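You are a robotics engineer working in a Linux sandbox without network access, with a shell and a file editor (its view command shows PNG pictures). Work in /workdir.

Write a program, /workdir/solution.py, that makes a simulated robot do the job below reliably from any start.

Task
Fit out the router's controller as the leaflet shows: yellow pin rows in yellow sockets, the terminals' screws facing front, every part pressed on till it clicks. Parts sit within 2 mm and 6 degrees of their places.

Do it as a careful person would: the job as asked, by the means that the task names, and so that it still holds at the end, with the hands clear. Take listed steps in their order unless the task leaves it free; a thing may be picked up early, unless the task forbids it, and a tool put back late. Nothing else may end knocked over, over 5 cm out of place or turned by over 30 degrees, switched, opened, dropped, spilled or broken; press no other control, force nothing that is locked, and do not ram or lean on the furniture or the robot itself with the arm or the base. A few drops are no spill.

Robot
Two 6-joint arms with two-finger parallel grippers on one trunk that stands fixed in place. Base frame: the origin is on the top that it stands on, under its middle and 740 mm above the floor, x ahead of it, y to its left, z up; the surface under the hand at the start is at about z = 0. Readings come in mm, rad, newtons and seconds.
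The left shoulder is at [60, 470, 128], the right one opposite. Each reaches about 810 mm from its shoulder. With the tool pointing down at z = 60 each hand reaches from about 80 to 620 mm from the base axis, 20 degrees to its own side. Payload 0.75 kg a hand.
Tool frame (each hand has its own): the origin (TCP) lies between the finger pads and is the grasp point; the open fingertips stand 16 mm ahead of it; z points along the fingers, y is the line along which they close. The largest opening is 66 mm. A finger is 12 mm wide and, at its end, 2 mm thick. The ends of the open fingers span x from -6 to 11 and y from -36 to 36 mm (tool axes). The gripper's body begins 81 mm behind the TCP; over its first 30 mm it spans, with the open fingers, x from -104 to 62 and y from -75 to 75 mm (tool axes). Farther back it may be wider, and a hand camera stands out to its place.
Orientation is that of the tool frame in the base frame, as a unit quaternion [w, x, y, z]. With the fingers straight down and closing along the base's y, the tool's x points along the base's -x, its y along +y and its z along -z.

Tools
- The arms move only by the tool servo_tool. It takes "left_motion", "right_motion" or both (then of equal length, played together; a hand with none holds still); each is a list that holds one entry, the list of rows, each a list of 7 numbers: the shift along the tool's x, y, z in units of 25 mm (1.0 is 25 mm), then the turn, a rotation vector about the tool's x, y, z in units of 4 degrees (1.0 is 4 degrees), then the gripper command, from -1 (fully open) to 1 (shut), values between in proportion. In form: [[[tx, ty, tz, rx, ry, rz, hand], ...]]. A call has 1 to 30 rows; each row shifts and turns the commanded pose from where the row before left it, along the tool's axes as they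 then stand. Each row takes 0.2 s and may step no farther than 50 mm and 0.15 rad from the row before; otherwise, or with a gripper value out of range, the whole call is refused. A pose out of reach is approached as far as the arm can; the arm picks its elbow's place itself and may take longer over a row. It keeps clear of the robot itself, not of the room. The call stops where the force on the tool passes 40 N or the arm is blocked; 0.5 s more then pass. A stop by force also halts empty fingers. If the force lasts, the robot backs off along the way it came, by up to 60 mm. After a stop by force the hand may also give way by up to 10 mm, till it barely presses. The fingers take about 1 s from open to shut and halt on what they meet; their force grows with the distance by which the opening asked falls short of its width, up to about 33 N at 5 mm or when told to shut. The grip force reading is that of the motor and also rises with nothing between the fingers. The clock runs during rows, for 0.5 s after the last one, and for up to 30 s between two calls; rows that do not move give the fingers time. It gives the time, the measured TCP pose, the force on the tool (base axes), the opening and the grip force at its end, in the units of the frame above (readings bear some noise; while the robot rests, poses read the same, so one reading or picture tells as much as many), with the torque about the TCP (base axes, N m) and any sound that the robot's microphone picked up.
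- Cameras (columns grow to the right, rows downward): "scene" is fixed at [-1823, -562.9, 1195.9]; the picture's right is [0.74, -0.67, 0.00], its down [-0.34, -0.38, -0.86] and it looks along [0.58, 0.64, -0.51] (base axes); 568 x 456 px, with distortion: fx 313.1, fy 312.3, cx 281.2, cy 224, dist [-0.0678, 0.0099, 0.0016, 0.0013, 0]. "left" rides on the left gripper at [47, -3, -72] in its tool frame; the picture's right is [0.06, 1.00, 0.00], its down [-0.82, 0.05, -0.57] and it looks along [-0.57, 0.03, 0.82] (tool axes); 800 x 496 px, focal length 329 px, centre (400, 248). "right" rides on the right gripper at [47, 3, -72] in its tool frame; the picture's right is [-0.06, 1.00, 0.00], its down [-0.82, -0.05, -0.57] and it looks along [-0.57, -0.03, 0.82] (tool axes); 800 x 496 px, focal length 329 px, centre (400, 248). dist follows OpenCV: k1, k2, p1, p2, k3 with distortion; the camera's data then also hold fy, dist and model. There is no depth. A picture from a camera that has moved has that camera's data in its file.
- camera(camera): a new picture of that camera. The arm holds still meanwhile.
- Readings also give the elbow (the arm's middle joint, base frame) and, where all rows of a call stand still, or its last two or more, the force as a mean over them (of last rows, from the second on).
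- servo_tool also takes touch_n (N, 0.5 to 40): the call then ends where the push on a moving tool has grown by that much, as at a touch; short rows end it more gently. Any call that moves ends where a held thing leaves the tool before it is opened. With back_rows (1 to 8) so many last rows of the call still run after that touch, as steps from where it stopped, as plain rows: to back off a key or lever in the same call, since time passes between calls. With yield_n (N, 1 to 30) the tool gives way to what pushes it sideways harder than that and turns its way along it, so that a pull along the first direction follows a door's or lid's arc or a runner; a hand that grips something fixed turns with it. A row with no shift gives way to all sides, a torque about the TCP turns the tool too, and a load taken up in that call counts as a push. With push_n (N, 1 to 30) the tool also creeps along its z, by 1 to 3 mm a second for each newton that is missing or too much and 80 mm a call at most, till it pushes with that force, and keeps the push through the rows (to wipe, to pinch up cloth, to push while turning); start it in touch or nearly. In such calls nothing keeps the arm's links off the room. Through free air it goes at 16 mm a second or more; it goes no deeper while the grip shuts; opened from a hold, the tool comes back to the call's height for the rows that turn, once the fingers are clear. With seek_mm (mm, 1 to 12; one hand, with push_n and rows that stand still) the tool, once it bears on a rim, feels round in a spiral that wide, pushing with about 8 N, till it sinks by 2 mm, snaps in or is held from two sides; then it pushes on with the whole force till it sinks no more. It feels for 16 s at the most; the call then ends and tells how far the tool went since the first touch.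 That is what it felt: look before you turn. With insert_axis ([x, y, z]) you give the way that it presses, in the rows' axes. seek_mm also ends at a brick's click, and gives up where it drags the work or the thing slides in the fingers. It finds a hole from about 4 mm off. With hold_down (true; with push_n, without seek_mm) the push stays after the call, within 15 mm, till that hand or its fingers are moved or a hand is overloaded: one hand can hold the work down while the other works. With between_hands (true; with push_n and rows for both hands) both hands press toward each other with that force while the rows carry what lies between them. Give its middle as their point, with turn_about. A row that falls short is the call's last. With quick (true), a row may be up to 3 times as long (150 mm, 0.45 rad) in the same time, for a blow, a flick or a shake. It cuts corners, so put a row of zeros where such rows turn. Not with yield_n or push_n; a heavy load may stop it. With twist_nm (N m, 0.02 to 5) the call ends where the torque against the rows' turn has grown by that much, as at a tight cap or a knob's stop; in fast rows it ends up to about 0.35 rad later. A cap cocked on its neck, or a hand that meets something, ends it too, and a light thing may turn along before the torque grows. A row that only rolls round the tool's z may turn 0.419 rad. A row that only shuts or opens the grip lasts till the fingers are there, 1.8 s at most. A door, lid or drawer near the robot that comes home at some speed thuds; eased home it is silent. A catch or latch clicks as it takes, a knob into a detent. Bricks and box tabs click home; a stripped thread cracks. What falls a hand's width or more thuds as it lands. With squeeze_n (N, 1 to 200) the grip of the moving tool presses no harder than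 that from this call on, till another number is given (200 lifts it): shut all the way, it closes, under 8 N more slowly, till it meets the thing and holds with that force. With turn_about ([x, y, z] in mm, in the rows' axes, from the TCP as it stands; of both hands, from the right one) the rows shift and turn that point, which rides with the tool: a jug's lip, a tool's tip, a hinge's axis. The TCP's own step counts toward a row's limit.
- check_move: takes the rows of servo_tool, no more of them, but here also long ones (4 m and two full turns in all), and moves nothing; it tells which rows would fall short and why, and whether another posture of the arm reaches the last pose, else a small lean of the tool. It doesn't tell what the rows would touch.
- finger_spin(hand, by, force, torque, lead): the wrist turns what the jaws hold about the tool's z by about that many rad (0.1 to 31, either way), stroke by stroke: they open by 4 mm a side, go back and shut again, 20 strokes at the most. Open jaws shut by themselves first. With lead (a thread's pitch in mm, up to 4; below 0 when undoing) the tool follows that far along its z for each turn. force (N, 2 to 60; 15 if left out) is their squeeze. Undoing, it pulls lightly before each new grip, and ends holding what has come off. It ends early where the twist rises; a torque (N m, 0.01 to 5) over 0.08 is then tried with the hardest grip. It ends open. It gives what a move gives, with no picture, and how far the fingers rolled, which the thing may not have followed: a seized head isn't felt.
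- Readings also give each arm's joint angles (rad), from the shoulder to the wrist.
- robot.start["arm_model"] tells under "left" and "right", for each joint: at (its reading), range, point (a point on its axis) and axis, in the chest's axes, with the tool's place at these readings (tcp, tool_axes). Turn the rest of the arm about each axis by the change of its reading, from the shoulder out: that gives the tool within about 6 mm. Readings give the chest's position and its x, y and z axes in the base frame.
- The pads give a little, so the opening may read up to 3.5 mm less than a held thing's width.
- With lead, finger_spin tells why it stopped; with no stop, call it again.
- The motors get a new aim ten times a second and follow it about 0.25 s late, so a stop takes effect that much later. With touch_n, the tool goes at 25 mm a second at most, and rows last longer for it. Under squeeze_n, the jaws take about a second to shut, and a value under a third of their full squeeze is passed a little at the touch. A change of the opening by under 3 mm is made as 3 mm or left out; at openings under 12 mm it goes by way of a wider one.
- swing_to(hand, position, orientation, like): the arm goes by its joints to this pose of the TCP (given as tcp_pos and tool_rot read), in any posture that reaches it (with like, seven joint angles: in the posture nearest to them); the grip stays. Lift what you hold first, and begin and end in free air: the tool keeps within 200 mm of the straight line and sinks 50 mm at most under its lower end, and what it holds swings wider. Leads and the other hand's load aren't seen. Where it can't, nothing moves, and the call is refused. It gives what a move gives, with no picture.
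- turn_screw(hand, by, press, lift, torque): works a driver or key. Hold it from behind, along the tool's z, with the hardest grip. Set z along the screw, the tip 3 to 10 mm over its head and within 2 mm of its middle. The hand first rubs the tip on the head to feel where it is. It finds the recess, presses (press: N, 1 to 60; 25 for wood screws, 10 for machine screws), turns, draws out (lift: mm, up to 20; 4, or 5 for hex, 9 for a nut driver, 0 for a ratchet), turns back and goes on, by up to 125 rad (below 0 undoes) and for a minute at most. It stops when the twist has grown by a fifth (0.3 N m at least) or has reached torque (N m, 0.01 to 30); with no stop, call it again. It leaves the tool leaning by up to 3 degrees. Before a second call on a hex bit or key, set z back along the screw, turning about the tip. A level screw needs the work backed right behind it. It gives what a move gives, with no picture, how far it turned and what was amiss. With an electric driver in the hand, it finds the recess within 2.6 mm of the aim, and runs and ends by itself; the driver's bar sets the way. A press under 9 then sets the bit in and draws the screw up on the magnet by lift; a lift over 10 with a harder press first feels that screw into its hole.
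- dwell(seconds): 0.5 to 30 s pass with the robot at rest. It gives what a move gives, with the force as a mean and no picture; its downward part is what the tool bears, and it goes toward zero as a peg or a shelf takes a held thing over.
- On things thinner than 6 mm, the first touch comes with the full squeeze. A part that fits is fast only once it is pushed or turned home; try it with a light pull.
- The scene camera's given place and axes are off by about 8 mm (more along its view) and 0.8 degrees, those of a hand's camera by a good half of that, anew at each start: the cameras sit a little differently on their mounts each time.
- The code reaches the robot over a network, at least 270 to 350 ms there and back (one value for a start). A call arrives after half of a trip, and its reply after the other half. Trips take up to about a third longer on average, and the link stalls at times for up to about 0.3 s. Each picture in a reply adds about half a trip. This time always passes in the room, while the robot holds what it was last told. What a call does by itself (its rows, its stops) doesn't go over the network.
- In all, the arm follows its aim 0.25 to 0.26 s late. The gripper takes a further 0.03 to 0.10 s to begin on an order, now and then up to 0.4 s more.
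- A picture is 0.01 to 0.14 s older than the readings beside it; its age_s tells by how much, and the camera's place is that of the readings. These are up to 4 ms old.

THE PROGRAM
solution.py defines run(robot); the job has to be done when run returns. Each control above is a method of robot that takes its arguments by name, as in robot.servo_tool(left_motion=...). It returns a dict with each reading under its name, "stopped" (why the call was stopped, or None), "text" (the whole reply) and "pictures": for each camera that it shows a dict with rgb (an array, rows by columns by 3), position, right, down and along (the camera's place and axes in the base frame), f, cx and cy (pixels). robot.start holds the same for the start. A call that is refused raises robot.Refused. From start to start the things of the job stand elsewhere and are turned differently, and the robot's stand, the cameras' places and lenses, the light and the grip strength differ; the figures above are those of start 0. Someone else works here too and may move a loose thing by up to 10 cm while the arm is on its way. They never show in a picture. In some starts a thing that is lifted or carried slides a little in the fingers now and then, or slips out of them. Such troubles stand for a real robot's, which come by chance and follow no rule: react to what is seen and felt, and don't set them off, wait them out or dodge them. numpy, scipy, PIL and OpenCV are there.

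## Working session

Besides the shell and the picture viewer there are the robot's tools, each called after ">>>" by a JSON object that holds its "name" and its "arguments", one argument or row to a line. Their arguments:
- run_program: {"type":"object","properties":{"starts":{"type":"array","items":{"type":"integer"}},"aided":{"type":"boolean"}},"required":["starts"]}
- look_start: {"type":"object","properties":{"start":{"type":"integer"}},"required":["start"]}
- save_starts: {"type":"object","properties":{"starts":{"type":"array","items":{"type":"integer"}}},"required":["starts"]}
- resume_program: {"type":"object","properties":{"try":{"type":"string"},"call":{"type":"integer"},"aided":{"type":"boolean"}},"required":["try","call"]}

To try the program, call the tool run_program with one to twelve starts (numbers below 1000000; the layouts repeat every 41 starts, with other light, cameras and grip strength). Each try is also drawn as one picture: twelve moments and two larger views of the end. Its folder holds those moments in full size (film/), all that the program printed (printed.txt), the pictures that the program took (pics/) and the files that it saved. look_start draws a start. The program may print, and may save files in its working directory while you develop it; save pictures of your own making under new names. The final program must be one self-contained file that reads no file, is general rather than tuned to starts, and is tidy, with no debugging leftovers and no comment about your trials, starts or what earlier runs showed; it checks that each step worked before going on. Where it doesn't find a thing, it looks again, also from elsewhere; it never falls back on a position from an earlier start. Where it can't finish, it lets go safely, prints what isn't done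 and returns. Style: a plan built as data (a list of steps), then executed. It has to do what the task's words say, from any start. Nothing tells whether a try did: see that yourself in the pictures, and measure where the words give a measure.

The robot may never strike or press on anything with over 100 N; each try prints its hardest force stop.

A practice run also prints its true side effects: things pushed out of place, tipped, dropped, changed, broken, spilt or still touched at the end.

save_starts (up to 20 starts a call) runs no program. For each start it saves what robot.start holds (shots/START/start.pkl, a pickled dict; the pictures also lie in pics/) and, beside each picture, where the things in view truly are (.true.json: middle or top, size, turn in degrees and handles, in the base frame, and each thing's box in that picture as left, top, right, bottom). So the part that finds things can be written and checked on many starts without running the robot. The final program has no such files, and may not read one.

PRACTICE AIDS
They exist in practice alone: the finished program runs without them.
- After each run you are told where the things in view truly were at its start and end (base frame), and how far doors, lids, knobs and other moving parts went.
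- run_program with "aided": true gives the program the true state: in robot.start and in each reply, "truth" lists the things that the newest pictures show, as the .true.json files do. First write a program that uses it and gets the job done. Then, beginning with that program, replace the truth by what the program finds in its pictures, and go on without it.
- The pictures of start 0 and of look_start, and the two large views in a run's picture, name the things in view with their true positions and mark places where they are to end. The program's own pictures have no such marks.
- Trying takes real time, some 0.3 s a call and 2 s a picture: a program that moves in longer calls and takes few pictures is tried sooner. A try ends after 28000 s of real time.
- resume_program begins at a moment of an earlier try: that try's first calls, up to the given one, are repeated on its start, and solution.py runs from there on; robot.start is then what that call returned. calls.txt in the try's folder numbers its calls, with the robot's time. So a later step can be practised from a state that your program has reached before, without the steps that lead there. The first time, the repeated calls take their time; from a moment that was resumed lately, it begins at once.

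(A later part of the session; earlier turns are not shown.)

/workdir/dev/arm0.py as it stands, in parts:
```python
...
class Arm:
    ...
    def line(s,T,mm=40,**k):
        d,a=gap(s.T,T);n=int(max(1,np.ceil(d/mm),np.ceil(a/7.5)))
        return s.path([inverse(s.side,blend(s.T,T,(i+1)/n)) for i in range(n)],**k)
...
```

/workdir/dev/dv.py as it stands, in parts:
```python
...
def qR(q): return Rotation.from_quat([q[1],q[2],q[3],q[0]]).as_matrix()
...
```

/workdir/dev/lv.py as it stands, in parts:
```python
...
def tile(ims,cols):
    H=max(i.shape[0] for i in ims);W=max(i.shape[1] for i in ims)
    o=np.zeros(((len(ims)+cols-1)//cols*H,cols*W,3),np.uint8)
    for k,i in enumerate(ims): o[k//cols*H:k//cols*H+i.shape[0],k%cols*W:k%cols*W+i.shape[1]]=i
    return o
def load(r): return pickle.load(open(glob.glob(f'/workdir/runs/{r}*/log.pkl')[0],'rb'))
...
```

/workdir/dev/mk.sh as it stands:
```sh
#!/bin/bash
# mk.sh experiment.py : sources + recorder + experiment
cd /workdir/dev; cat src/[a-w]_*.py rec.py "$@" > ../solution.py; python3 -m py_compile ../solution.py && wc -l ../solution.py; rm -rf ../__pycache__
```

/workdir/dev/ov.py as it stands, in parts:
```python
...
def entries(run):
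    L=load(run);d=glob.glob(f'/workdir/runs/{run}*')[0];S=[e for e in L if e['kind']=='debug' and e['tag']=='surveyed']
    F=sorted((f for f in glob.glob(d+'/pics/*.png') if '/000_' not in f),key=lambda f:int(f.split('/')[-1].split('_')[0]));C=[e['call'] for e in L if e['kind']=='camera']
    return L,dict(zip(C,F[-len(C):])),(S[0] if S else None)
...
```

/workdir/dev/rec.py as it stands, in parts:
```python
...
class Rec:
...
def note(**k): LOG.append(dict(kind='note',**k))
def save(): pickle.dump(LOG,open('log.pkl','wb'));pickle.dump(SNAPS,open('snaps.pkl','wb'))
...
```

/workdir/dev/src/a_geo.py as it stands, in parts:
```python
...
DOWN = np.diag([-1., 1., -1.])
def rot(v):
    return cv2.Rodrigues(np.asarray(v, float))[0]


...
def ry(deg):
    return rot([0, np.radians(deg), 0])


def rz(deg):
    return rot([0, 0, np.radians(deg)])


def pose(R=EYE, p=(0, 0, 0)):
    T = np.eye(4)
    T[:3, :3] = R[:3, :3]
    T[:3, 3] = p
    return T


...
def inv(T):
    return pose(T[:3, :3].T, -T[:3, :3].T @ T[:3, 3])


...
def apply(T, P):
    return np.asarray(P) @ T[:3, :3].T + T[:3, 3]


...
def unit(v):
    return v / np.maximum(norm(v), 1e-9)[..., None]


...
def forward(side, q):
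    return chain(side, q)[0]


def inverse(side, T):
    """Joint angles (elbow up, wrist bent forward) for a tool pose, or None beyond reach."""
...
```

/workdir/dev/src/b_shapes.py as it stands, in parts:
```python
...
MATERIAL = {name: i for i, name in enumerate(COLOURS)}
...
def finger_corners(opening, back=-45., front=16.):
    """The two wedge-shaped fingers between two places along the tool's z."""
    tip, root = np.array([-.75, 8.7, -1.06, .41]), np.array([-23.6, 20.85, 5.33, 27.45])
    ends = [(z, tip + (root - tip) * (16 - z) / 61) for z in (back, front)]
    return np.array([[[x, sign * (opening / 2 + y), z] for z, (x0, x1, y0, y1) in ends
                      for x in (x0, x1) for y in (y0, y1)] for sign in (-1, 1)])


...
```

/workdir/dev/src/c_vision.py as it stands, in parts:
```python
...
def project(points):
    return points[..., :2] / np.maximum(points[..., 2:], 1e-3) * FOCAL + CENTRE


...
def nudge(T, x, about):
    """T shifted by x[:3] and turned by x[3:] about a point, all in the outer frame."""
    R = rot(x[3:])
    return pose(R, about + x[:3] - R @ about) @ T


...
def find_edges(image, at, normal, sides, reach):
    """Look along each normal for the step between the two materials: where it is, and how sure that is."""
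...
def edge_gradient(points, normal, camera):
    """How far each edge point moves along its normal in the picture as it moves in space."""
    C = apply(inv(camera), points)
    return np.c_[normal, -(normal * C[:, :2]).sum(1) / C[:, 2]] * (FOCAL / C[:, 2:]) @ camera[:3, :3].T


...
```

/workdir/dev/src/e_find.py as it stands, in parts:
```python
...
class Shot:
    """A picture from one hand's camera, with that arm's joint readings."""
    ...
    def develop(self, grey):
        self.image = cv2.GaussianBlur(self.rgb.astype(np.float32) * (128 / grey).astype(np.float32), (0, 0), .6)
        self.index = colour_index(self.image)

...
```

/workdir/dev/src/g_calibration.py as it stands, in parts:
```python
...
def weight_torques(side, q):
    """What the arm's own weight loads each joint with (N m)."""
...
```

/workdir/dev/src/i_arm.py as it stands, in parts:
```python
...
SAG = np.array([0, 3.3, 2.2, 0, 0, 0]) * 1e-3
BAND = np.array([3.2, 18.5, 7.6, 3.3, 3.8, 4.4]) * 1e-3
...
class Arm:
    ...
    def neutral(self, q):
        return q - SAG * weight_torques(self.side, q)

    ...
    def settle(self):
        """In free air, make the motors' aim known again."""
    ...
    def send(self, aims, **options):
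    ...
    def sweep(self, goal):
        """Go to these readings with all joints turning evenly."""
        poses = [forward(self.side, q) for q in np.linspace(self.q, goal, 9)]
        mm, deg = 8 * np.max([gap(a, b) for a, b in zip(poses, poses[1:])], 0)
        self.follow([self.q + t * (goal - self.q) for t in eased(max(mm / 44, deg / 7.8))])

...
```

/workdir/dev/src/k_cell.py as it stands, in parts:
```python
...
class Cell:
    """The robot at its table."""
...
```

View /tmp/v/o.png

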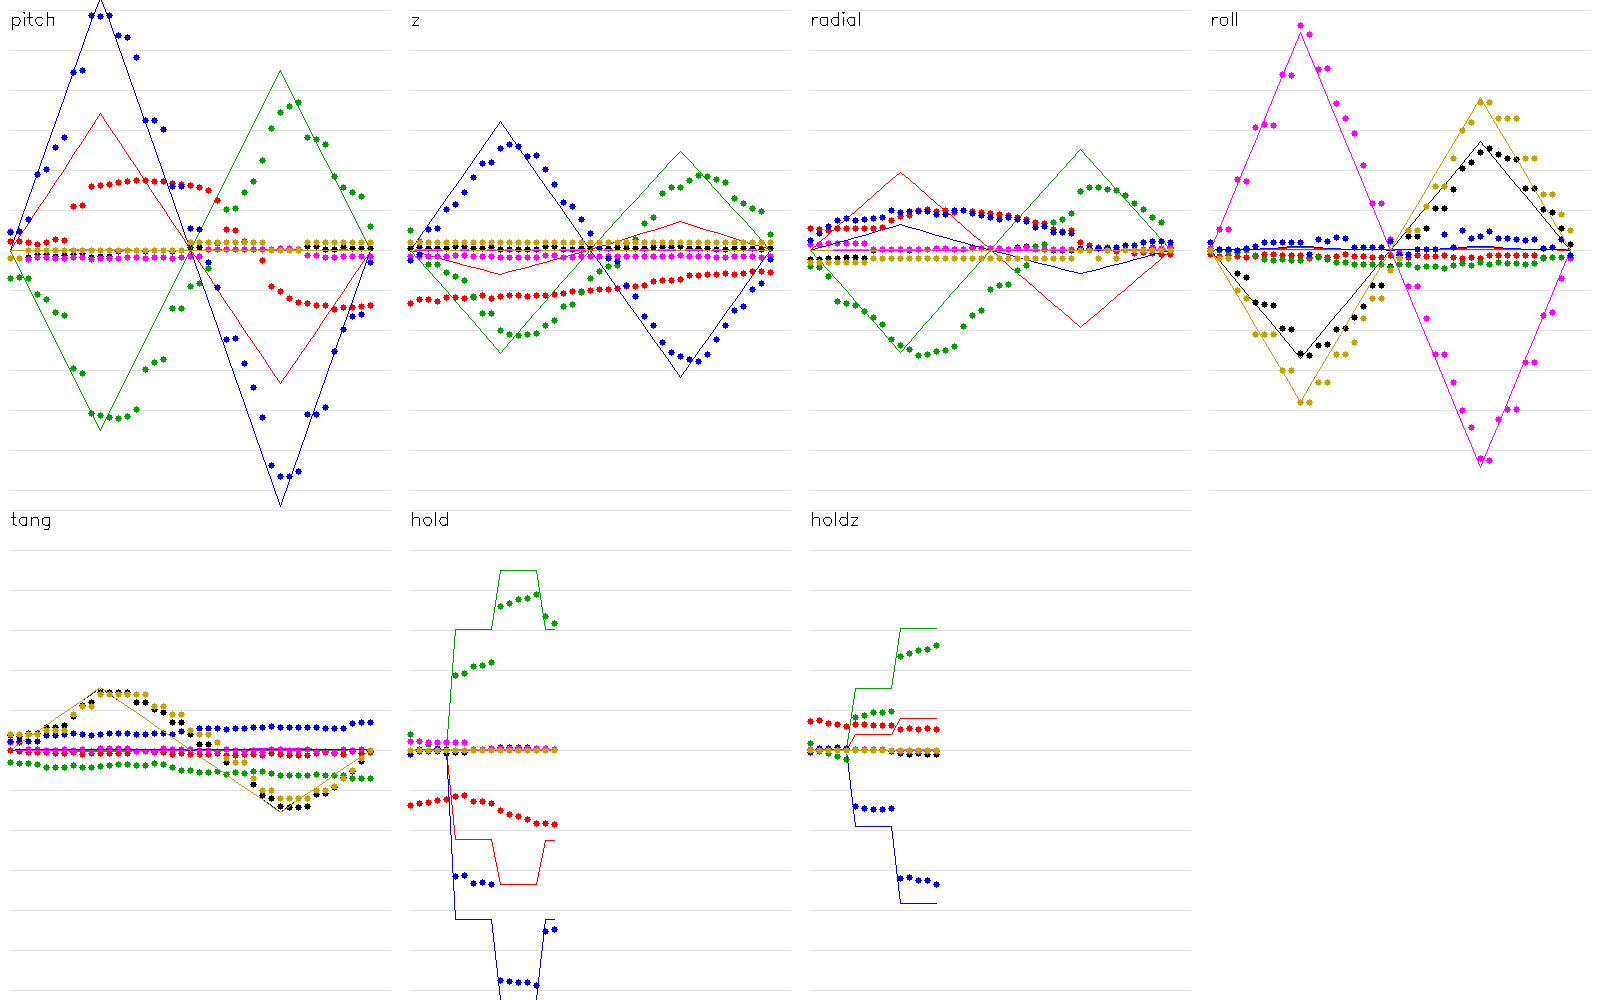

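```bash
cd /workdir/dev; export OMP_NUM_THREADS=1 OPENBLAS_NUM_THREADS=1; cat > t47.py <<'E'
from dv import *
N={}
for r in ('015_start0','015_start3','015_start5'):
    for e in load(r):
        if e['kind']=='note': N.setdefault(e['tag'],[]).append(e)
np.set_printoptions(precision=1,linewidth=260)
for tag,js in (('roll',(0,3)),('pitch',(1,2,4)),('tang',(0,)),('z',(2,)),('radial',(2,))):
    E=N[tag];q0=E[0]['aim']+SAG*weight_torques('left',E[0]['q']);A=np.array([e['aim']+SAG*weight_torques('left',e['q'])-q0 for e in E])*1e3;Q=np.array([e['q']-q0 for e in E])*1e3
    for j in js: print(tag,j,'step',(A[1]-A[0])[j].round(1));print('  dq',' '.join(f'{x:.1f}' for x in np.diff(Q[:,j])));print('  lag',' '.join(f'{x:.0f}' for x in (A-Q)[1:,j]))
print(N['roll'][3]['o'])
E
python3 t47.py
```

```text
roll 0 step -2.7
  dq -0.4 -0.1 -5.8 -0.8 -6.2 -0.7 -0.1 -5.8 -0.1 -6.1 -0.5 2.6 0.1 3.8 0.4 2.7 2.7 5.3 0.0 4.7 2.8 4.6 0.0 2.1 4.9 0.1 4.8 5.0 1.6 2.6 0.9 -1.5 -1.0 -0.2 -7.3 -0.1 -5.2 -0.6 -4.0 -4.0
  lag -3 -5 -2 -4 -1 -3 -5 -2 -4 -1 2 2 5 4 6 6 6 3 6 4 4 2 5 5 3 6 4 1 2 3 -1 -2 -4 -7 -2 -4 -2 -4 -3 -1
roll 3 step 5.4
  dq 4.8 -0.1 12.6 -0.4 13.4 0.7 -0.1 12.6 -0.1 12.5 -2.3 -8.7 0.1 -8.6 -3.8 -3.6 -8.2 -9.4 0.0 -9.1 -3.1 -8.7 -0.0 -7.9 -9.1 0.1 -7.1 -7.0 -4.2 -7.7 -0.6 10.2 2.5 -0.1 11.8 -0.1 11.9 0.7 8.5 5.0
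  lag 0 6 -1 5 -3 1 7 -0 5 -2 -5 -2 -7 -4 -6 -7 -5 -1 -6 -3 -5 -2 -7 -5 -1 -6 -5 -3 -5 -2 4 -1 2 7 1 6 0 5 2 2
pitch 1 step 3.4
  dq 0.0 -0.2 -0.4 0.5 0.6 -0.2 8.5 0.3 4.8 0.1 0.3 0.5 0.3 0.3 0.0 -0.2 -0.0 -0.5 -0.3 -0.3 -0.5 -0.9 -2.4 -7.2 -0.4 -2.8 -1.9 -2.7 -6.5 -1.2 -1.9 -0.8 -0.4 -0.4 -0.1 -1.0 0.6 -0.0 0.3 0.1
  lag 1 5 9 12 14 18 13 16 15 18 14 10 7 3 -0 -4 -7 -10 -13 -16 -19 -21 -22 -19 -21 -22 -23 -24 -21 -23 -18 -14 -10 -6 -3 1 4 7 10 14
pitch 2 step -4.5
  dq 0.3 -0.4 -3.9 -1.4 -3.2 -0.7 -13.4 -1.2 -10.0 -0.5 -0.5 -0.4 0.7 1.6 10.1 1.7 0.7 12.9 0.1 5.5 0.7 3.8 6.0 8.7 0.2 4.1 2.6 5.3 7.9 3.9 1.6 1.0 -8.8 -0.4 -1.2 -7.9 -2.9 -1.0 -1.1 -7.4
  lag 2 -2 -2 -6 -7 -11 -2 -5 0 -4 1 6 10 13 7 10 14 6 10 9 13 13 12 8 12 12 14 14 10 11 5 -1 3 -1 -4 -0 -2 -5 -9 -6
pitch 4 step 6.4
  dq 0.2 2.9 11.3 1.2 5.6 2.7 16.1 0.4 13.9 -0.4 0.2 -5.0 -0.4 -5.1 -15.6 -0.1 -2.2 -14.3 0.2 -10.5 -0.2 -8.4 -6.1 -13.1 0.3 -6.4 -6.0 -7.4 -12.0 -2.8 0.2 1.1 14.4 -0.1 1.9 13.9 5.5 3.3 0.4 13.0
  lag 2 5 0 5 6 10 0 6 -1 5 -1 -3 -9 -10 -1 -7 -11 -3 -10 -5 -12 -10 -10 -3 -10 -10 -10 -9 -4 -8 -1 4 -4 3 7 -0 1 4 10 3
tang 0 step 1.6
  dq -0.2 0.8 0.0 1.5 0.0 0.4 2.4 2.8 0.6 2.5 0.2 -0.1 0.0 -2.3 0.0 -1.8 -0.8 -2.5 -0.2 -2.9 -2.4 -0.1 -2.1 -2.4 -2.5 -0.1 -2.8 -2.8 -0.6 -2.0 -0.1 0.0 0.1 3.0 0.1 1.6 2.5 1.6 2.4 2.5
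  lag -2 -1 1 1 2 3 2 1 2 1 -1 -2 -3 -3 -4 -4 -5 -4 -5 -4 -3 -4 -4 -3 -2 -3 -2 -1 -2 -1 0 2 3 2 3 3 2 2 1 0
z 2 step -2.5
  dq -2.7 -5.8 0.1 -2.0 -1.1 -1.0 -4.1 -4.0 -0.1 -4.3 -1.1 -0.3 0.4 0.3 1.8 1.3 3.4 0.5 3.1 3.5 1.7 1.2 0.4 5.5 1.0 3.9 1.5 6.2 1.4 0.1 1.8 1.1 -0.2 -0.7 -0.9 -3.9 -1.3 -1.3 -0.7 -5.6
  lag -5 -1 -4 -5 -6 -8 -6 -5 -7 -6 -2 1 3 5 6 7 7 9 8 7 8 9 11 8 10 8 9 6 7 9 5 1 -1 -3 -4 -3 -4 -5 -7 -4
radial 2 step -2.5
  dq -0.3 -2.2 -6.2 -0.6 -0.5 -1.5 -1.5 -1.7 -3.8 -1.3 -1.2 -1.4 0.1 0.8 0.2 1.1 5.1 2.8 1.2 5.1 1.0 0.4 3.4 1.1 5.0 0.4 5.4 0.7 1.6 5.5 0.8 -0.0 -0.4 -0.2 -1.2 -2.1 -1.5 -2.1 -1.1 -6.3
  lag 2 2 5 3 1 0 -1 -2 -1 -2 2 6 8 10 12 14 11 11 12 10 11 14 13 14 12 14 11 13 14 10 7 5 3 0 -1 -1 -3 -3 -4 -1
{'stopped': None, 'time': 61.9, 'left_tcp_pos': [360.8, 220.8, 150.8], 'left_tool_rot': [0.001, 0.707, 0.708, 0.008], 'left_force': [-0.6, 1.0, -1.3], 'left_moment': [-0.18, -0.12, 0.02], 'left_opening': 66.0, 'left_grip_force': 0.1, 'left_joint angles': [0.702, 0.129, 0.0, 1.669, -0.017, 1.342, -0.866], 'left_elbow': [135.0, 406.9, 418.2], 'right_tcp_pos': [289.2, -21.8, 233.2], 'right_tool_rot': [-0.002, -0.001, 1.0, -0.004], 'right_force': [-0.2, -1.0, 0.3], 'right_moment': [0.02, 0.01, 0.01], 'right_opening': 66.0, 'right_grip_force': 0.0, 'right_joint angles': [1.098, 0.607, 0.0, 0.649, 0.0, 1.895, 1.096], 'right_elbow': [159.9, -274.0, 340.0], "left joints allow a turn about the tool's z of": [2.094, -3.84], 'chest position': [-0.1, -0.2, 127.9], 'chest axes': [[1.0, 0.0, 0.0], [0.0, 1.0, 0.0], [0.0, 0.0, 1.0]]}
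```

```bash
cd /workdir/dev; cat > e8.py <<'E'
def run(robot):
    robot=Rec(robot);cell=Cell(robot);side='left';arm=cell.arms[side];first=round(robot.start['left_tcp_pos'][0]);rng=np.random.default_rng(first)
    try:
        arm.settle();T0={345:pose(rz(-90)@DOWN,(360,220,150)),384:pose(rz(-60)@DOWN,(230,230,120)),352:pose(rz(-20)@ry(15)@DOWN,(460,250,130))}[first];arm.sweep(inverse(side,T0))
        for a in (0,1.3,2.6):
            for i in range(36):
                goal=inverse(side,nudge(T0,np.r_[rng.uniform(-4,4,2),rng.uniform(-6,6),np.radians(rng.uniform(-.7,.7,3))],T0[:3,3]));q0=arm.q
                lead=BAND*np.sign(goal-q0);aims=[arm.neutral(q0+t*(goal-q0))+lead for t in (.4,.8,1,1,1)]
                tick=np.radians(a)*np.outer([0,1,-1,1,0],np.eye(6)[5])
                arm.send(list(aims+tick));note(tag=a,goal=goal,q0=q0,aim=aims[-1],q=arm.q)
    except Trouble as e: print('TROUBLE',e)
    finally: save();print('\n'*3+' '*1500)
E
./mk.sh e8.py; cat > t48.py <<'E'
from dv import *
import os
for r in sorted(os.listdir('../runs')):
  if r[:3]==sys.argv[1]:
    N={}
    for e in load(r):
        if e['kind']=='note': N.setdefault(e['tag'],[]).append(e)
    for tag,E in N.items():
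        lead=np.array([e['aim']+SAG*weight_torques('left',e['q'])-e['q'] for e in E])*1e3;w=np.array([e['goal']-e['q0'] for e in E])*1e3;mv=np.array([e['q']-e['q0'] for e in E])*1e3;txt=''
        for j in range(6):
            m=(np.abs(w[:,j])>2)&(mv[:,j]*np.sign(w[:,j])>1);A=np.c_[np.sign(w[m,j]),np.ones(m.sum())];c=np.linalg.lstsq(A,lead[m,j],rcond=None)[0];txt+=f' | {c[0]:4.1f} {c[1]:+4.1f} ~{(lead[m,j]-A@c).std():.1f}'
        X=np.array([forward('left',e['q'])[:3,3]-forward('left',e['goal'])[:3,3] for e in E]);print(r[-6:],tag,txt,X.mean(0),X.std(0),weight_torques('left',E[0]['q'])[1:3])
E
```

```text
1702 ../solution.py
```

>>> {"name": "run_program", "arguments": {
  "starts": [0,3,5]
}}

```text
start 0: the program ran to its end; ended at 203 s after 110 calls; force stops 0; side effects: none; picture: runs/016_start0/film.png
truly, at the start (base frame, mm): stepper driver middle [301.0, 189.0, 17.0], turned 155.0 degrees; stepper driver middle [348.0, 289.0, 11.0], turned 14.0 degrees; cover middle [237.0, -287.0, 8.0], turned 105.0 degrees; fan middle [80.0, -313.0, 14.0], turned 92.0 degrees; controller leaflet middle [488.0, -112.0, 133.0], turned -101.0 degrees
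truly, at the end (base frame, mm): stepper driver middle [301.0, 189.0, 17.0], turned 155.0 degrees; stepper driver middle [348.0, 289.0, 11.0], turned 14.0 degrees; cover middle [237.0, -287.0, 8.0], turned 105.0 degrees; fan middle [80.0, -313.0, 14.0], turned 92.0 degrees; controller leaflet middle [488.0, -112.0, 133.0], turned -101.0 degrees

start 3: the program ran to its end; ended at 206 s after 110 calls; force stops 0; side effects: none; picture: runs/016_start3/film.png
truly, at the start (base frame, mm): stepper driver middle [435.0, 281.0, 11.0], turned 23.0 degrees; processor module middle [345.0, 264.0, 18.0], turned 5.0 degrees; relay middle [417.0, 310.0, 8.0], turned -107.0 degrees; fuse middle [318.0, 354.0, 2.0], turned 91.0 degrees; motor terminal middle [254.0, 245.0, 21.0], turned -123.0 degrees; motor terminal middle [310.0, 208.0, 21.0], turned -85.0 degrees; motor terminal middle [268.0, 198.0, 21.0], turned -89.0 degrees; cover middle [184.0, -283.0, 8.0], turned -137.0 degrees; fan middle [364.0, -118.0, 14.0], turned 148.0 degrees; speed knob middle [319.0, -379.0, 9.0], turned -51.0 degrees; controller leaflet middle [528.0, 5.0, 133.0], turned -89.0 degrees
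truly, at the end (base frame, mm): stepper driver middle [435.0, 281.0, 11.0], turned 23.0 degrees; processor module middle [345.0, 264.0, 18.0], turned 5.0 degrees; relay middle [417.0, 310.0, 8.0], turned -107.0 degrees; fuse middle [318.0, 354.0, 2.0], turned 91.0 degrees; motor terminal middle [254.0, 245.0, 21.0], turned -123.0 degrees; motor terminal middle [310.0, 208.0, 21.0], turned -85.0 degrees; motor terminal middle [268.0, 198.0, 21.0], turned -89.0 degrees; cover middle [184.0, -283.0, 8.0], turned -137.0 degrees; fan middle [364.0, -118.0, 14.0], turned 148.0 degrees; speed knob middle [319.0, -379.0, 9.0], turned -51.0 degrees; controller leaflet middle [528.0, 5.0, 133.0], turned -89.0 degrees

start 5: the program ran to its end; ended at 204 s after 110 calls; force stops 0; side effects: none; picture: runs/016_start5/film.png
truly, at the start (base frame, mm): stepper driver middle [364.0, 150.0, 17.0], turned 163.0 degrees; processor module middle [430.0, -107.0, 8.0], turned -72.0 degrees; fuse middle [309.0, -278.0, 2.0], turned 39.0 degrees; motor terminal middle [301.0, 92.0, 21.0], turned -106.0 degrees; motor terminal middle [277.0, 159.0, 21.0], turned -110.0 degrees; motor terminal middle [270.0, 109.0, 21.0], turned -90.0 degrees; power terminal middle [264.0, 10.0, 8.0], turned -145.0 degrees; cover middle [276.0, -411.0, 8.0], turned -132.0 degrees; fan middle [402.0, -247.0, 14.0], turned 14.0 degrees; controller leaflet middle [600.0, -98.0, 133.0], turned -92.0 degrees
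truly, at the end (base frame, mm): stepper driver middle [364.0, 150.0, 17.0], turned 163.0 degrees; processor module middle [430.0, -107.0, 8.0], turned -72.0 degrees; fuse middle [309.0, -278.0, 2.0], turned 39.0 degrees; motor terminal middle [301.0, 92.0, 21.0], turned -106.0 degrees; motor terminal middle [277.0, 159.0, 21.0], turned -110.0 degrees; motor terminal middle [270.0, 109.0, 21.0], turned -90.0 degrees; power terminal middle [264.0, 10.0, 8.0], turned -145.0 degrees; cover middle [276.0, -411.0, 8.0], turned -132.0 degrees; fan middle [402.0, -247.0, 14.0], turned 14.0 degrees; controller leaflet middle [600.0, -98.0, 133.0], turned -92.0 degrees
```

```bash
cd /workdir/dev; export OMP_NUM_THREADS=1 OPENBLAS_NUM_THREADS=1; python3 t48.py 016
```

```text
start0 0  |  3.0 +0.5 ~1.9 | 17.5 -2.3 ~2.1 |  6.8 +2.0 ~2.5 |  2.8 -0.8 ~2.5 |  3.8 -1.3 ~2.8 |  3.3 +0.8 ~2.9 [ 0.3  -0.25 -0.31] [0.68 0.59 0.99] [5.27 3.33]
start0 1.3  |  1.8 +1.7 ~1.5 | 16.4 -3.7 ~1.5 |  4.1 +3.9 ~2.1 |  0.2 -2.4 ~1.5 |  1.1 -2.2 ~1.9 |  0.4 -1.0 ~2.3 [ 0.4  -0.52 -0.44] [0.78 0.84 1.22] [5.36 3.31]
start0 2.6  |  2.0 +0.9 ~1.3 | 16.7 -3.0 ~1.6 |  3.9 +4.3 ~2.4 |  1.3 -1.5 ~1.1 |  0.9 -3.3 ~2.4 | -0.5 -2.5 ~2.2 [ 0.37 -0.38  0.16] [0.83 0.66 1.14] [5.27 3.31]
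start3 0  |  2.8 +1.2 ~2.3 | 14.2 -2.0 ~2.0 |  7.6 +2.0 ~2.6 |  3.1 -0.4 ~2.1 |  3.0 -2.7 ~2.9 |  3.5 +1.2 ~4.0 [-0.23 -0.11 -0.2 ] [0.62 0.71 1.89] [3.45 3.19]
start3 1.3  |  1.3 +3.1 ~2.0 | 12.1 -0.9 ~1.8 |  5.6 +1.9 ~1.9 |  1.1 +0.3 ~1.9 |  1.8 -3.7 ~2.0 |  1.0 -2.5 ~2.7 [-0.87 -0.34  0.4 ] [0.68 0.74 1.95] [3.48 3.22]
start3 2.6  |  1.0 +4.7 ~1.6 | 11.6 -0.9 ~1.3 |  5.7 +2.5 ~1.7 |  1.1 -0.4 ~1.2 |  1.7 -4.7 ~2.3 | -0.3 -1.2 ~2.9 [-0.97 -0.57  0.53] [0.77 0.88 2.01] [3.65 3.14]
start5 0  |  2.7 -1.1 ~1.4 | 19.5 -0.5 ~1.7 |  6.8 +2.1 ~3.3 |  2.7 -0.4 ~1.9 |  4.5 -1.9 ~3.6 |  3.8 -1.3 ~2.7 [0.29 0.46 0.28] [0.65 0.67 0.93] [7.42 3.3 ]
start5 1.3  |  1.4 -1.9 ~0.7 | 17.7 -0.7 ~1.4 |  4.2 +2.9 ~3.2 |  0.7 -0.7 ~1.2 |  2.5 -1.3 ~2.5 |  0.0 -6.1 ~2.1 [0.79 0.55 0.6 ] [0.94 0.94 1.03] [7.35 3.29]
start5 2.6  |  1.3 -2.2 ~1.0 | 17.5 +0.3 ~1.5 |  3.9 +0.6 ~2.8 |  0.7 -0.6 ~1.1 |  1.3 +0.8 ~1.9 | -0.6 -6.3 ~2.5 [0.72 0.77 0.32] [0.98 1.03 0.78] [7.44 3.3 ]
```

```bash
cd /workdir/dev; export OMP_NUM_THREADS=1 OPENBLAS_NUM_THREADS=1; cat > t49.py <<'E'
from dv import *
import os
def mk(x,h):
    x=np.array(x[:6])
    if h[0]=='r': x=x.round(int(h[1]))
    t,w=x[:3]*25,np.radians(4*x[3:6])
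    if h=='first': return pose(rot(w),rot(w)@t)
    if h=='mid': return pose(rot(w),rot(w/2)@t)
    if h=='euler': return pose(rot([w[0],0,0])@rot([0,w[1],0])@rot([0,0,w[2]]),t)
    return pose(rot(w),t)
for h in ('plain','r2','r3','first','mid','euler'):
  for r in sorted(os.listdir('../runs')):
   if r[:3]==sys.argv[1]:
    N={}
    for e in load(r):
        if e['kind']=='swing_to': a=e['args'];T=pose(qR(a['orientation']),a['position'])
        if e['kind']=='servo_tool':
            for x in e['args']['left_motion'][0]: T=T@mk(x,h)
        if e['kind']=='note': N.setdefault(e['tag'],[]).append({**e,'aim':inverse('left',T)})
    E=N[1.3]+N[2.6]
    lead=np.array([e['aim']+SAG*weight_torques('left',e['q'])-e['q'] for e in E])*1e3;w=np.array([e['goal']-e['q0'] for e in E])*1e3;mv=np.array([e['q']-e['q0'] for e in E])*1e3;txt=''
    for j in range(6):
        m=(np.abs(w[:,j])>2)&(mv[:,j]*np.sign(w[:,j])>1);A=np.c_[np.sign(w[m,j]),np.ones(m.sum())];c=np.linalg.lstsq(A,lead[m,j],rcond=None)[0];txt+=f' | {c[0]:4.1f} {c[1]:+4.1f} ~{(lead[m,j]-A@c).std():.1f}'
    print(f'{h:6}',r[-6:],txt)
E
python3 t49.py 016
```

```text
plain  start0  |  1.9 +1.3 ~1.5 | 16.6 -3.3 ~1.6 |  4.0 +4.1 ~2.2 |  0.8 -1.9 ~1.5 |  1.1 -2.7 ~2.2 | -0.1 -1.8 ~2.4
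plain  start3  |  1.2 +3.8 ~2.0 | 11.8 -0.9 ~1.6 |  5.6 +2.2 ~1.8 |  1.1 -0.0 ~1.7 |  1.8 -4.2 ~2.2 |  0.4 -1.8 ~2.9
plain  start5  |  1.4 -2.0 ~0.9 | 17.6 -0.2 ~1.5 |  4.1 +1.8 ~3.2 |  0.7 -0.7 ~1.2 |  1.9 -0.3 ~2.6 | -0.3 -6.2 ~2.3
r2     start0  |  1.9 +3.8 ~1.6 | 16.5 -1.0 ~2.4 |  3.7 +5.5 ~3.7 |  0.8 -0.6 ~1.9 |  0.9 -2.6 ~3.0 | -0.5 -5.9 ~3.4
r2     start3  |  1.2 +7.7 ~2.1 | 11.9 -6.9 ~1.7 |  5.6 +7.4 ~2.4 |  1.1 -1.8 ~1.8 |  1.9 -4.6 ~2.5 |  0.5 -0.7 ~3.3
r2     start5  |  1.3 +0.4 ~1.0 | 18.0 +5.9 ~3.4 |  4.2 -7.8 ~6.5 |  0.7 -1.3 ~1.2 |  2.1 +1.8 ~3.8 | -0.2 -3.8 ~2.5
r3     start0  |  1.9 +1.6 ~1.5 | 16.6 -3.2 ~1.6 |  4.0 +3.9 ~2.3 |  0.7 -2.3 ~1.4 |  1.0 -2.2 ~2.2 | -0.1 -1.5 ~2.4
r3     start3  |  1.3 +3.9 ~2.0 | 11.8 -1.3 ~1.6 |  5.6 +2.6 ~1.8 |  1.1 -0.3 ~1.7 |  1.8 -4.0 ~2.2 |  0.4 -1.5 ~3.0
r3     start5  |  1.4 -2.3 ~0.9 | 17.6 -0.6 ~1.5 |  4.0 +2.5 ~3.2 |  0.7 -0.4 ~1.2 |  1.9 -0.5 ~2.5 | -0.3 -6.4 ~2.3
first  start0  |  2.8 -65.7 ~3.7 | 17.0 -175.7 ~19.3 |  1.5 +225.9 ~27.8 |  0.7 -0.1 ~1.9 |  0.5 -53.5 ~9.7 |  0.4 -69.4 ~4.8
first  start3  |  2.9 +2.5 ~2.7 | 11.8 -131.9 ~17.4 |  4.3 +135.0 ~16.6 |  1.1 -0.0 ~1.7 |  2.8 -6.3 ~4.4 |  1.4 -2.7 ~4.0
first  start5  |  1.5 -6.8 ~1.4 | 15.5 -53.6 ~20.2 |  2.9 +107.0 ~38.2 |  0.6 -1.5 ~1.2 | -0.0 -52.2 ~16.6 | -0.2 -8.9 ~2.4
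mid    start0  |  2.3 -30.7 ~1.9 | 16.7 -89.3 ~9.8 |  2.7 +118.5 ~15.1 |  0.7 -1.1 ~1.5 |  0.8 -31.8 ~6.1 |  0.2 -34.1 ~3.0
mid    start3  |  2.0 +1.9 ~2.2 | 11.8 -65.6 ~8.5 |  5.0 +70.2 ~8.9 |  1.1 -0.0 ~1.7 |  2.3 -7.6 ~2.8 |  0.8 -3.5 ~3.3
mid    start5  |  1.4 -4.3 ~1.1 | 16.5 -27.6 ~10.3 |  3.4 +55.7 ~19.5 |  0.6 -1.0 ~1.2 |  0.9 -26.8 ~8.5 | -0.2 -7.4 ~2.3
euler  start0  |  1.9 +1.2 ~1.5 | 16.6 -3.2 ~1.6 |  4.0 +4.3 ~2.3 |  0.8 -1.4 ~1.5 |  1.0 -2.8 ~2.3 |  0.4 +14.1 ~4.3
euler  start3  |  1.3 +2.8 ~1.9 | 11.9 -0.5 ~1.6 |  5.6 +2.4 ~1.8 |  1.0 +2.3 ~1.8 |  1.8 -4.4 ~2.1 |  0.4 -0.8 ~3.0
euler  start5  |  1.4 -1.4 ~0.9 | 17.7 -1.0 ~1.6 |  4.0 +4.9 ~3.3 |  0.7 -3.6 ~1.2 |  1.9 -3.0 ~2.6 | -0.3 -7.4 ~2.4
```

```bash
cd /workdir/dev; export OMP_NUM_THREADS=1 OPENBLAS_NUM_THREADS=1; cat > t50.py <<'E'
from dv import *
import os
im=np.full((900,1560,3),255,np.uint8)
for i,r in enumerate(r for r in sorted(os.listdir('../runs')) if r[:3]==sys.argv[1]):
    E=[e for e in load(r) if e['kind']=='note']
    lead=np.array([e['aim']+SAG*weight_torques('left',e['q'])-e['q'] for e in E])*1e3;w=np.array([e['goal']-e['q0'] for e in E])*1e3;mv=np.array([e['q']-e['q0'] for e in E])*1e3
    for j in range(6):
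        x0,y0=10+260*j,150+300*i
        for k in range(-20,21,5): cv2.line(im,(x0,y0-6*k),(x0+230,y0-6*k),(225,225,225) if k else (0,0,0))
        for k in range(len(E)):
            if abs(w[k,j])>2 and mv[k,j]*np.sign(w[k,j])>1: cv2.circle(im,(x0+2*k,int(y0-6*lead[k,j])),2,(255,0,0) if w[k,j]>0 else (0,0,255),-1)
cv2.imwrite('/tmp/v/o.png',im)
E
python3 t50.py 016
```

```text
(no output)
```

View /tmp/v/o.png

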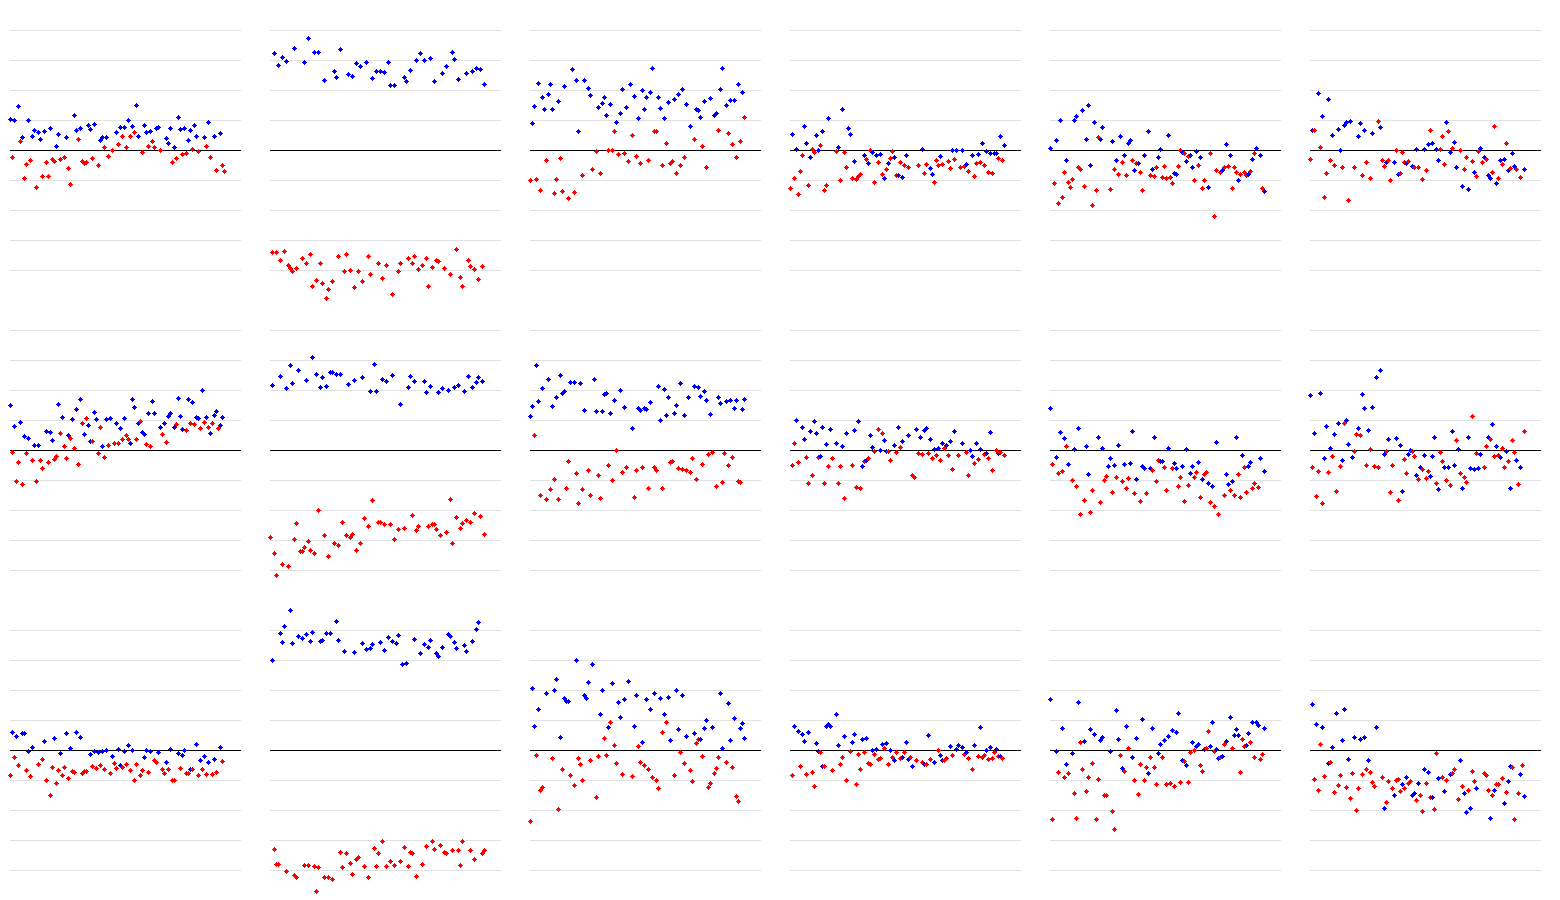

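```bash
cd /workdir/dev; export OMP_NUM_THREADS=1 OPENBLAS_NUM_THREADS=1; cat > t51.py <<'E'
from ov import *
def apparent(image,mount,opening):
    share=np.linspace(.12,.88,16)[:,None];o=opening;out=[]
    for reach in (8,6,4,3,2,2):
        corners=finger_corners(o,back=-14.)
        edges=[(c[i],c[j],c.mean(0)) for c in corners for i,j in ((4,0),(4,6),(7,3))]
        P=np.concatenate([a+share*(b-a) for a,b,_ in edges]);ahead,inside=(np.repeat(x,len(share),0) for x in ([b-a for a,b,_ in edges],[m for _,_,m in edges]))
        sides=np.tile([[MATERIAL['black']],[-1]],len(P));view=inv(mount);at=project(apply(view,P))
        normal=unit(project(apply(view,P+.01*ahead))-at)[:,::-1]*[-1,1];normal*=np.sign((normal*(at-project(apply(view,inside)))).sum(1))[:,None]
        target,sure=find_edges(image,at,normal,sides,reach);miss=((target-at)*normal).sum(1);J=edge_gradient(P,normal,mount)[:,1]*np.sign(inside[:,1])/2
        w=sure/(1+(miss/(.25*reach))**2);o+=(w*J*miss).sum()/((w*J*J).sum()+1e-3)
    return o,np.mean((sure>.3)&(np.abs(miss)<1)),[np.round(np.median(miss.reshape(6,-1)[k]),1) for k in range(6)]
for run in sys.argv[1:]:
    L,d,S=entries(run);last={};seen=set()
    for e in L:
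        if 'o' in e and 'left_opening' in e['o']: last=e['o']
        if e['kind']=='camera':
            side=e['args']['camera'];op=last[side+'_opening']
            if (side,round(op)) in seen: continue
            seen.add((side,round(op)))
            s=Shot(side,None,op,cv2.imread(d[e['call']])[::-1,::-1,::-1]);s.develop(S['greys'][side]);o,q,m=apparent(s.image,S['mounts'][side],op)
            print(run,e['call'],side[0],op,'grip',last[side+'_grip_force'],'app-read %.2f q %.2f'%(o-op,q),np.array(m))
    print({k:v[:3,3] for k,v in S['mounts'].items()})
E
python3 t51.py 014_start3 013_start0 013_start2 013_start3 013_start5 013_start6 012_start3
```

```text
014_start3 6 l 66.0 grip 0.0 app-read -0.03 q 0.99 [ 0.2 -0.2  0.1  0.1 -0.1  0. ]
014_start3 17 r 66.0 grip 0.0 app-read -0.03 q 1.00 [ 0.2 -0.1  0.1  0.1 -0.2  0.1]Traceback (most recent call last):
  File "/workdir/dev/t51.py", line 18, in <module>
    side=e['args']['camera'];op=last[side+'_opening']
                                ~~~~^^^^^^^^^^^^^^^^^
TypeError: string indices must be integers, not 'str'
```

```bash
cd /workdir/dev; export OMP_NUM_THREADS=1 OPENBLAS_NUM_THREADS=1; sed -i "s/if 'o' in e and 'left_opening'/if e['kind']!='note' and 'o' in e and 'left_opening'/" t51.py; python3 t51.py 014_start3 013_start0 013_start2 013_start3 013_start5 013_start6 012_start3 | grep -v " 66.0 "
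```

```text
014_start3 30 l 0.0 grip 22.2 app-read -0.03 q 0.53 [ 0.5 -1.1  0.4  0.6  0.1 -0.2]
014_start3 50 r 0.0 grip 24.5 app-read -0.07 q 0.53 [ 0.4  0.4 -0.3  0.1 -0.9  0.5]
{'left': array([ 43.35,  -5.26, -67.01]), 'right': array([ 49.38,   6.43, -73.46])}
013_start0 30 l 34.0 grip 0.1 app-read 0.98 q 1.00 [-0.  -0.2  0.3  0.3  0.1 -0. ]
013_start0 36 l 19.5 grip 33.3 app-read 1.51 q 0.74 [-0.  -0.4  0.4  0.4  0.4 -0.2]
013_start0 41 r 24.8 grip 0.0 app-read 0.97 q 0.69 [ 0.   0.2  0.5 -0.1  0.1  0.8]
013_start0 55 r 10.0 grip 32.6 app-read 1.82 q 0.70 [ 0.3  0.2 -0.1  0.6 -0.6  0.7]
{'left': array([ 41.92,  -6.03, -68.13]), 'right': array([ 49.34,   5.83, -75.99])}
013_start2 31 l 34.0 grip 0.0 app-read 0.88 q 0.95 [ 0.1 -0.3  0.4  0.1  0.   0. ]
013_start2 40 l 18.8 grip 33.2 app-read 1.33 q 0.62 [ 0.1 -0.3  0.4  0.1  0.1 -0. ]
013_start2 46 r 30.0 grip 0.0 app-read 1.03 q 0.99 [ 0.1 -0.1 -0.   0.4 -0.2  0.4]
{'left': array([ 50.85,   3.1 , -78.93]), 'right': array([ 46.32,   5.66, -68.35])}
013_start3 30 l 31.9 grip 0.0 app-read 1.05 q 0.98 [ 0.1 -0.2  0.5  0.2 -0.  -0. ]
013_start3 37 l 17.1 grip 30.9 app-read 1.38 q 0.78 [ 0.1 -1.1  0.5  0.2 -0.5 -0.1]
{'left': array([ 43.35,  -5.28, -67.01]), 'right': array([ 49.37,   6.45, -73.45])}
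013_start5 34 l 26.1 grip 0.0 app-read 1.10 q 1.00 [ 0.1 -0.2  0.3  0.2 -0.  -0. ]
013_start5 40 l 11.2 grip 31.0 app-read 1.73 q 0.59 [ 0.1  0.2  0.4  0.1  0.  -0. ]
{'left': array([ 38.39,  -3.54, -60.39]), 'right': array([ 44.  ,   4.19, -67.54])}
013_start6 6 l 65.9 grip 0.0 app-read -0.04 q 1.00 [ 0.1 -0.2  0.1  0.1  0.   0.1]
013_start6 17 r 65.9 grip 0.0 app-read -0.01 q 1.00 [ 0.2 -0.1  0.1  0.3 -0.3  0.1]
013_start6 30 r 61.0 grip 0.0 app-read 0.03 q 0.99 [ 0.2 -0.1  0.1  0.3 -0.3  0.2]
013_start6 36 r 46.1 grip 32.9 app-read 0.43 q 0.65 [ 0.1 -0.3  0.1  0.   0.1  0.4]
{'left': array([ 54.23,  -1.57, -76.1 ]), 'right': array([ 47.55,   4.37, -68.64])}
012_start3 30 l 25.9 grip 0.0 app-read 1.24 q 1.00 [ 0.1 -0.   0.4  0.2 -0.  -0. ]
012_start3 39 l 11.2 grip 30.8 app-read 1.70 q 0.61 [ 0.1 -1.2  0.4  0.2 -0.1 -0.1]
012_start3 110 l 32.2 grip 0.0 app-read 0.99 q 0.99 [ 0.1 -0.1  0.5  0.2 -0.  -0. ]
012_start3 118 l 17.1 grip 31.4 app-read 1.35 q 0.56 [ 0.   2.5  0.6  0.2 -1.6 -0.1]
{'left': array([ 43.3 ,  -5.27, -67.03]), 'right': array([ 49.36,   6.41, -73.47])}
```

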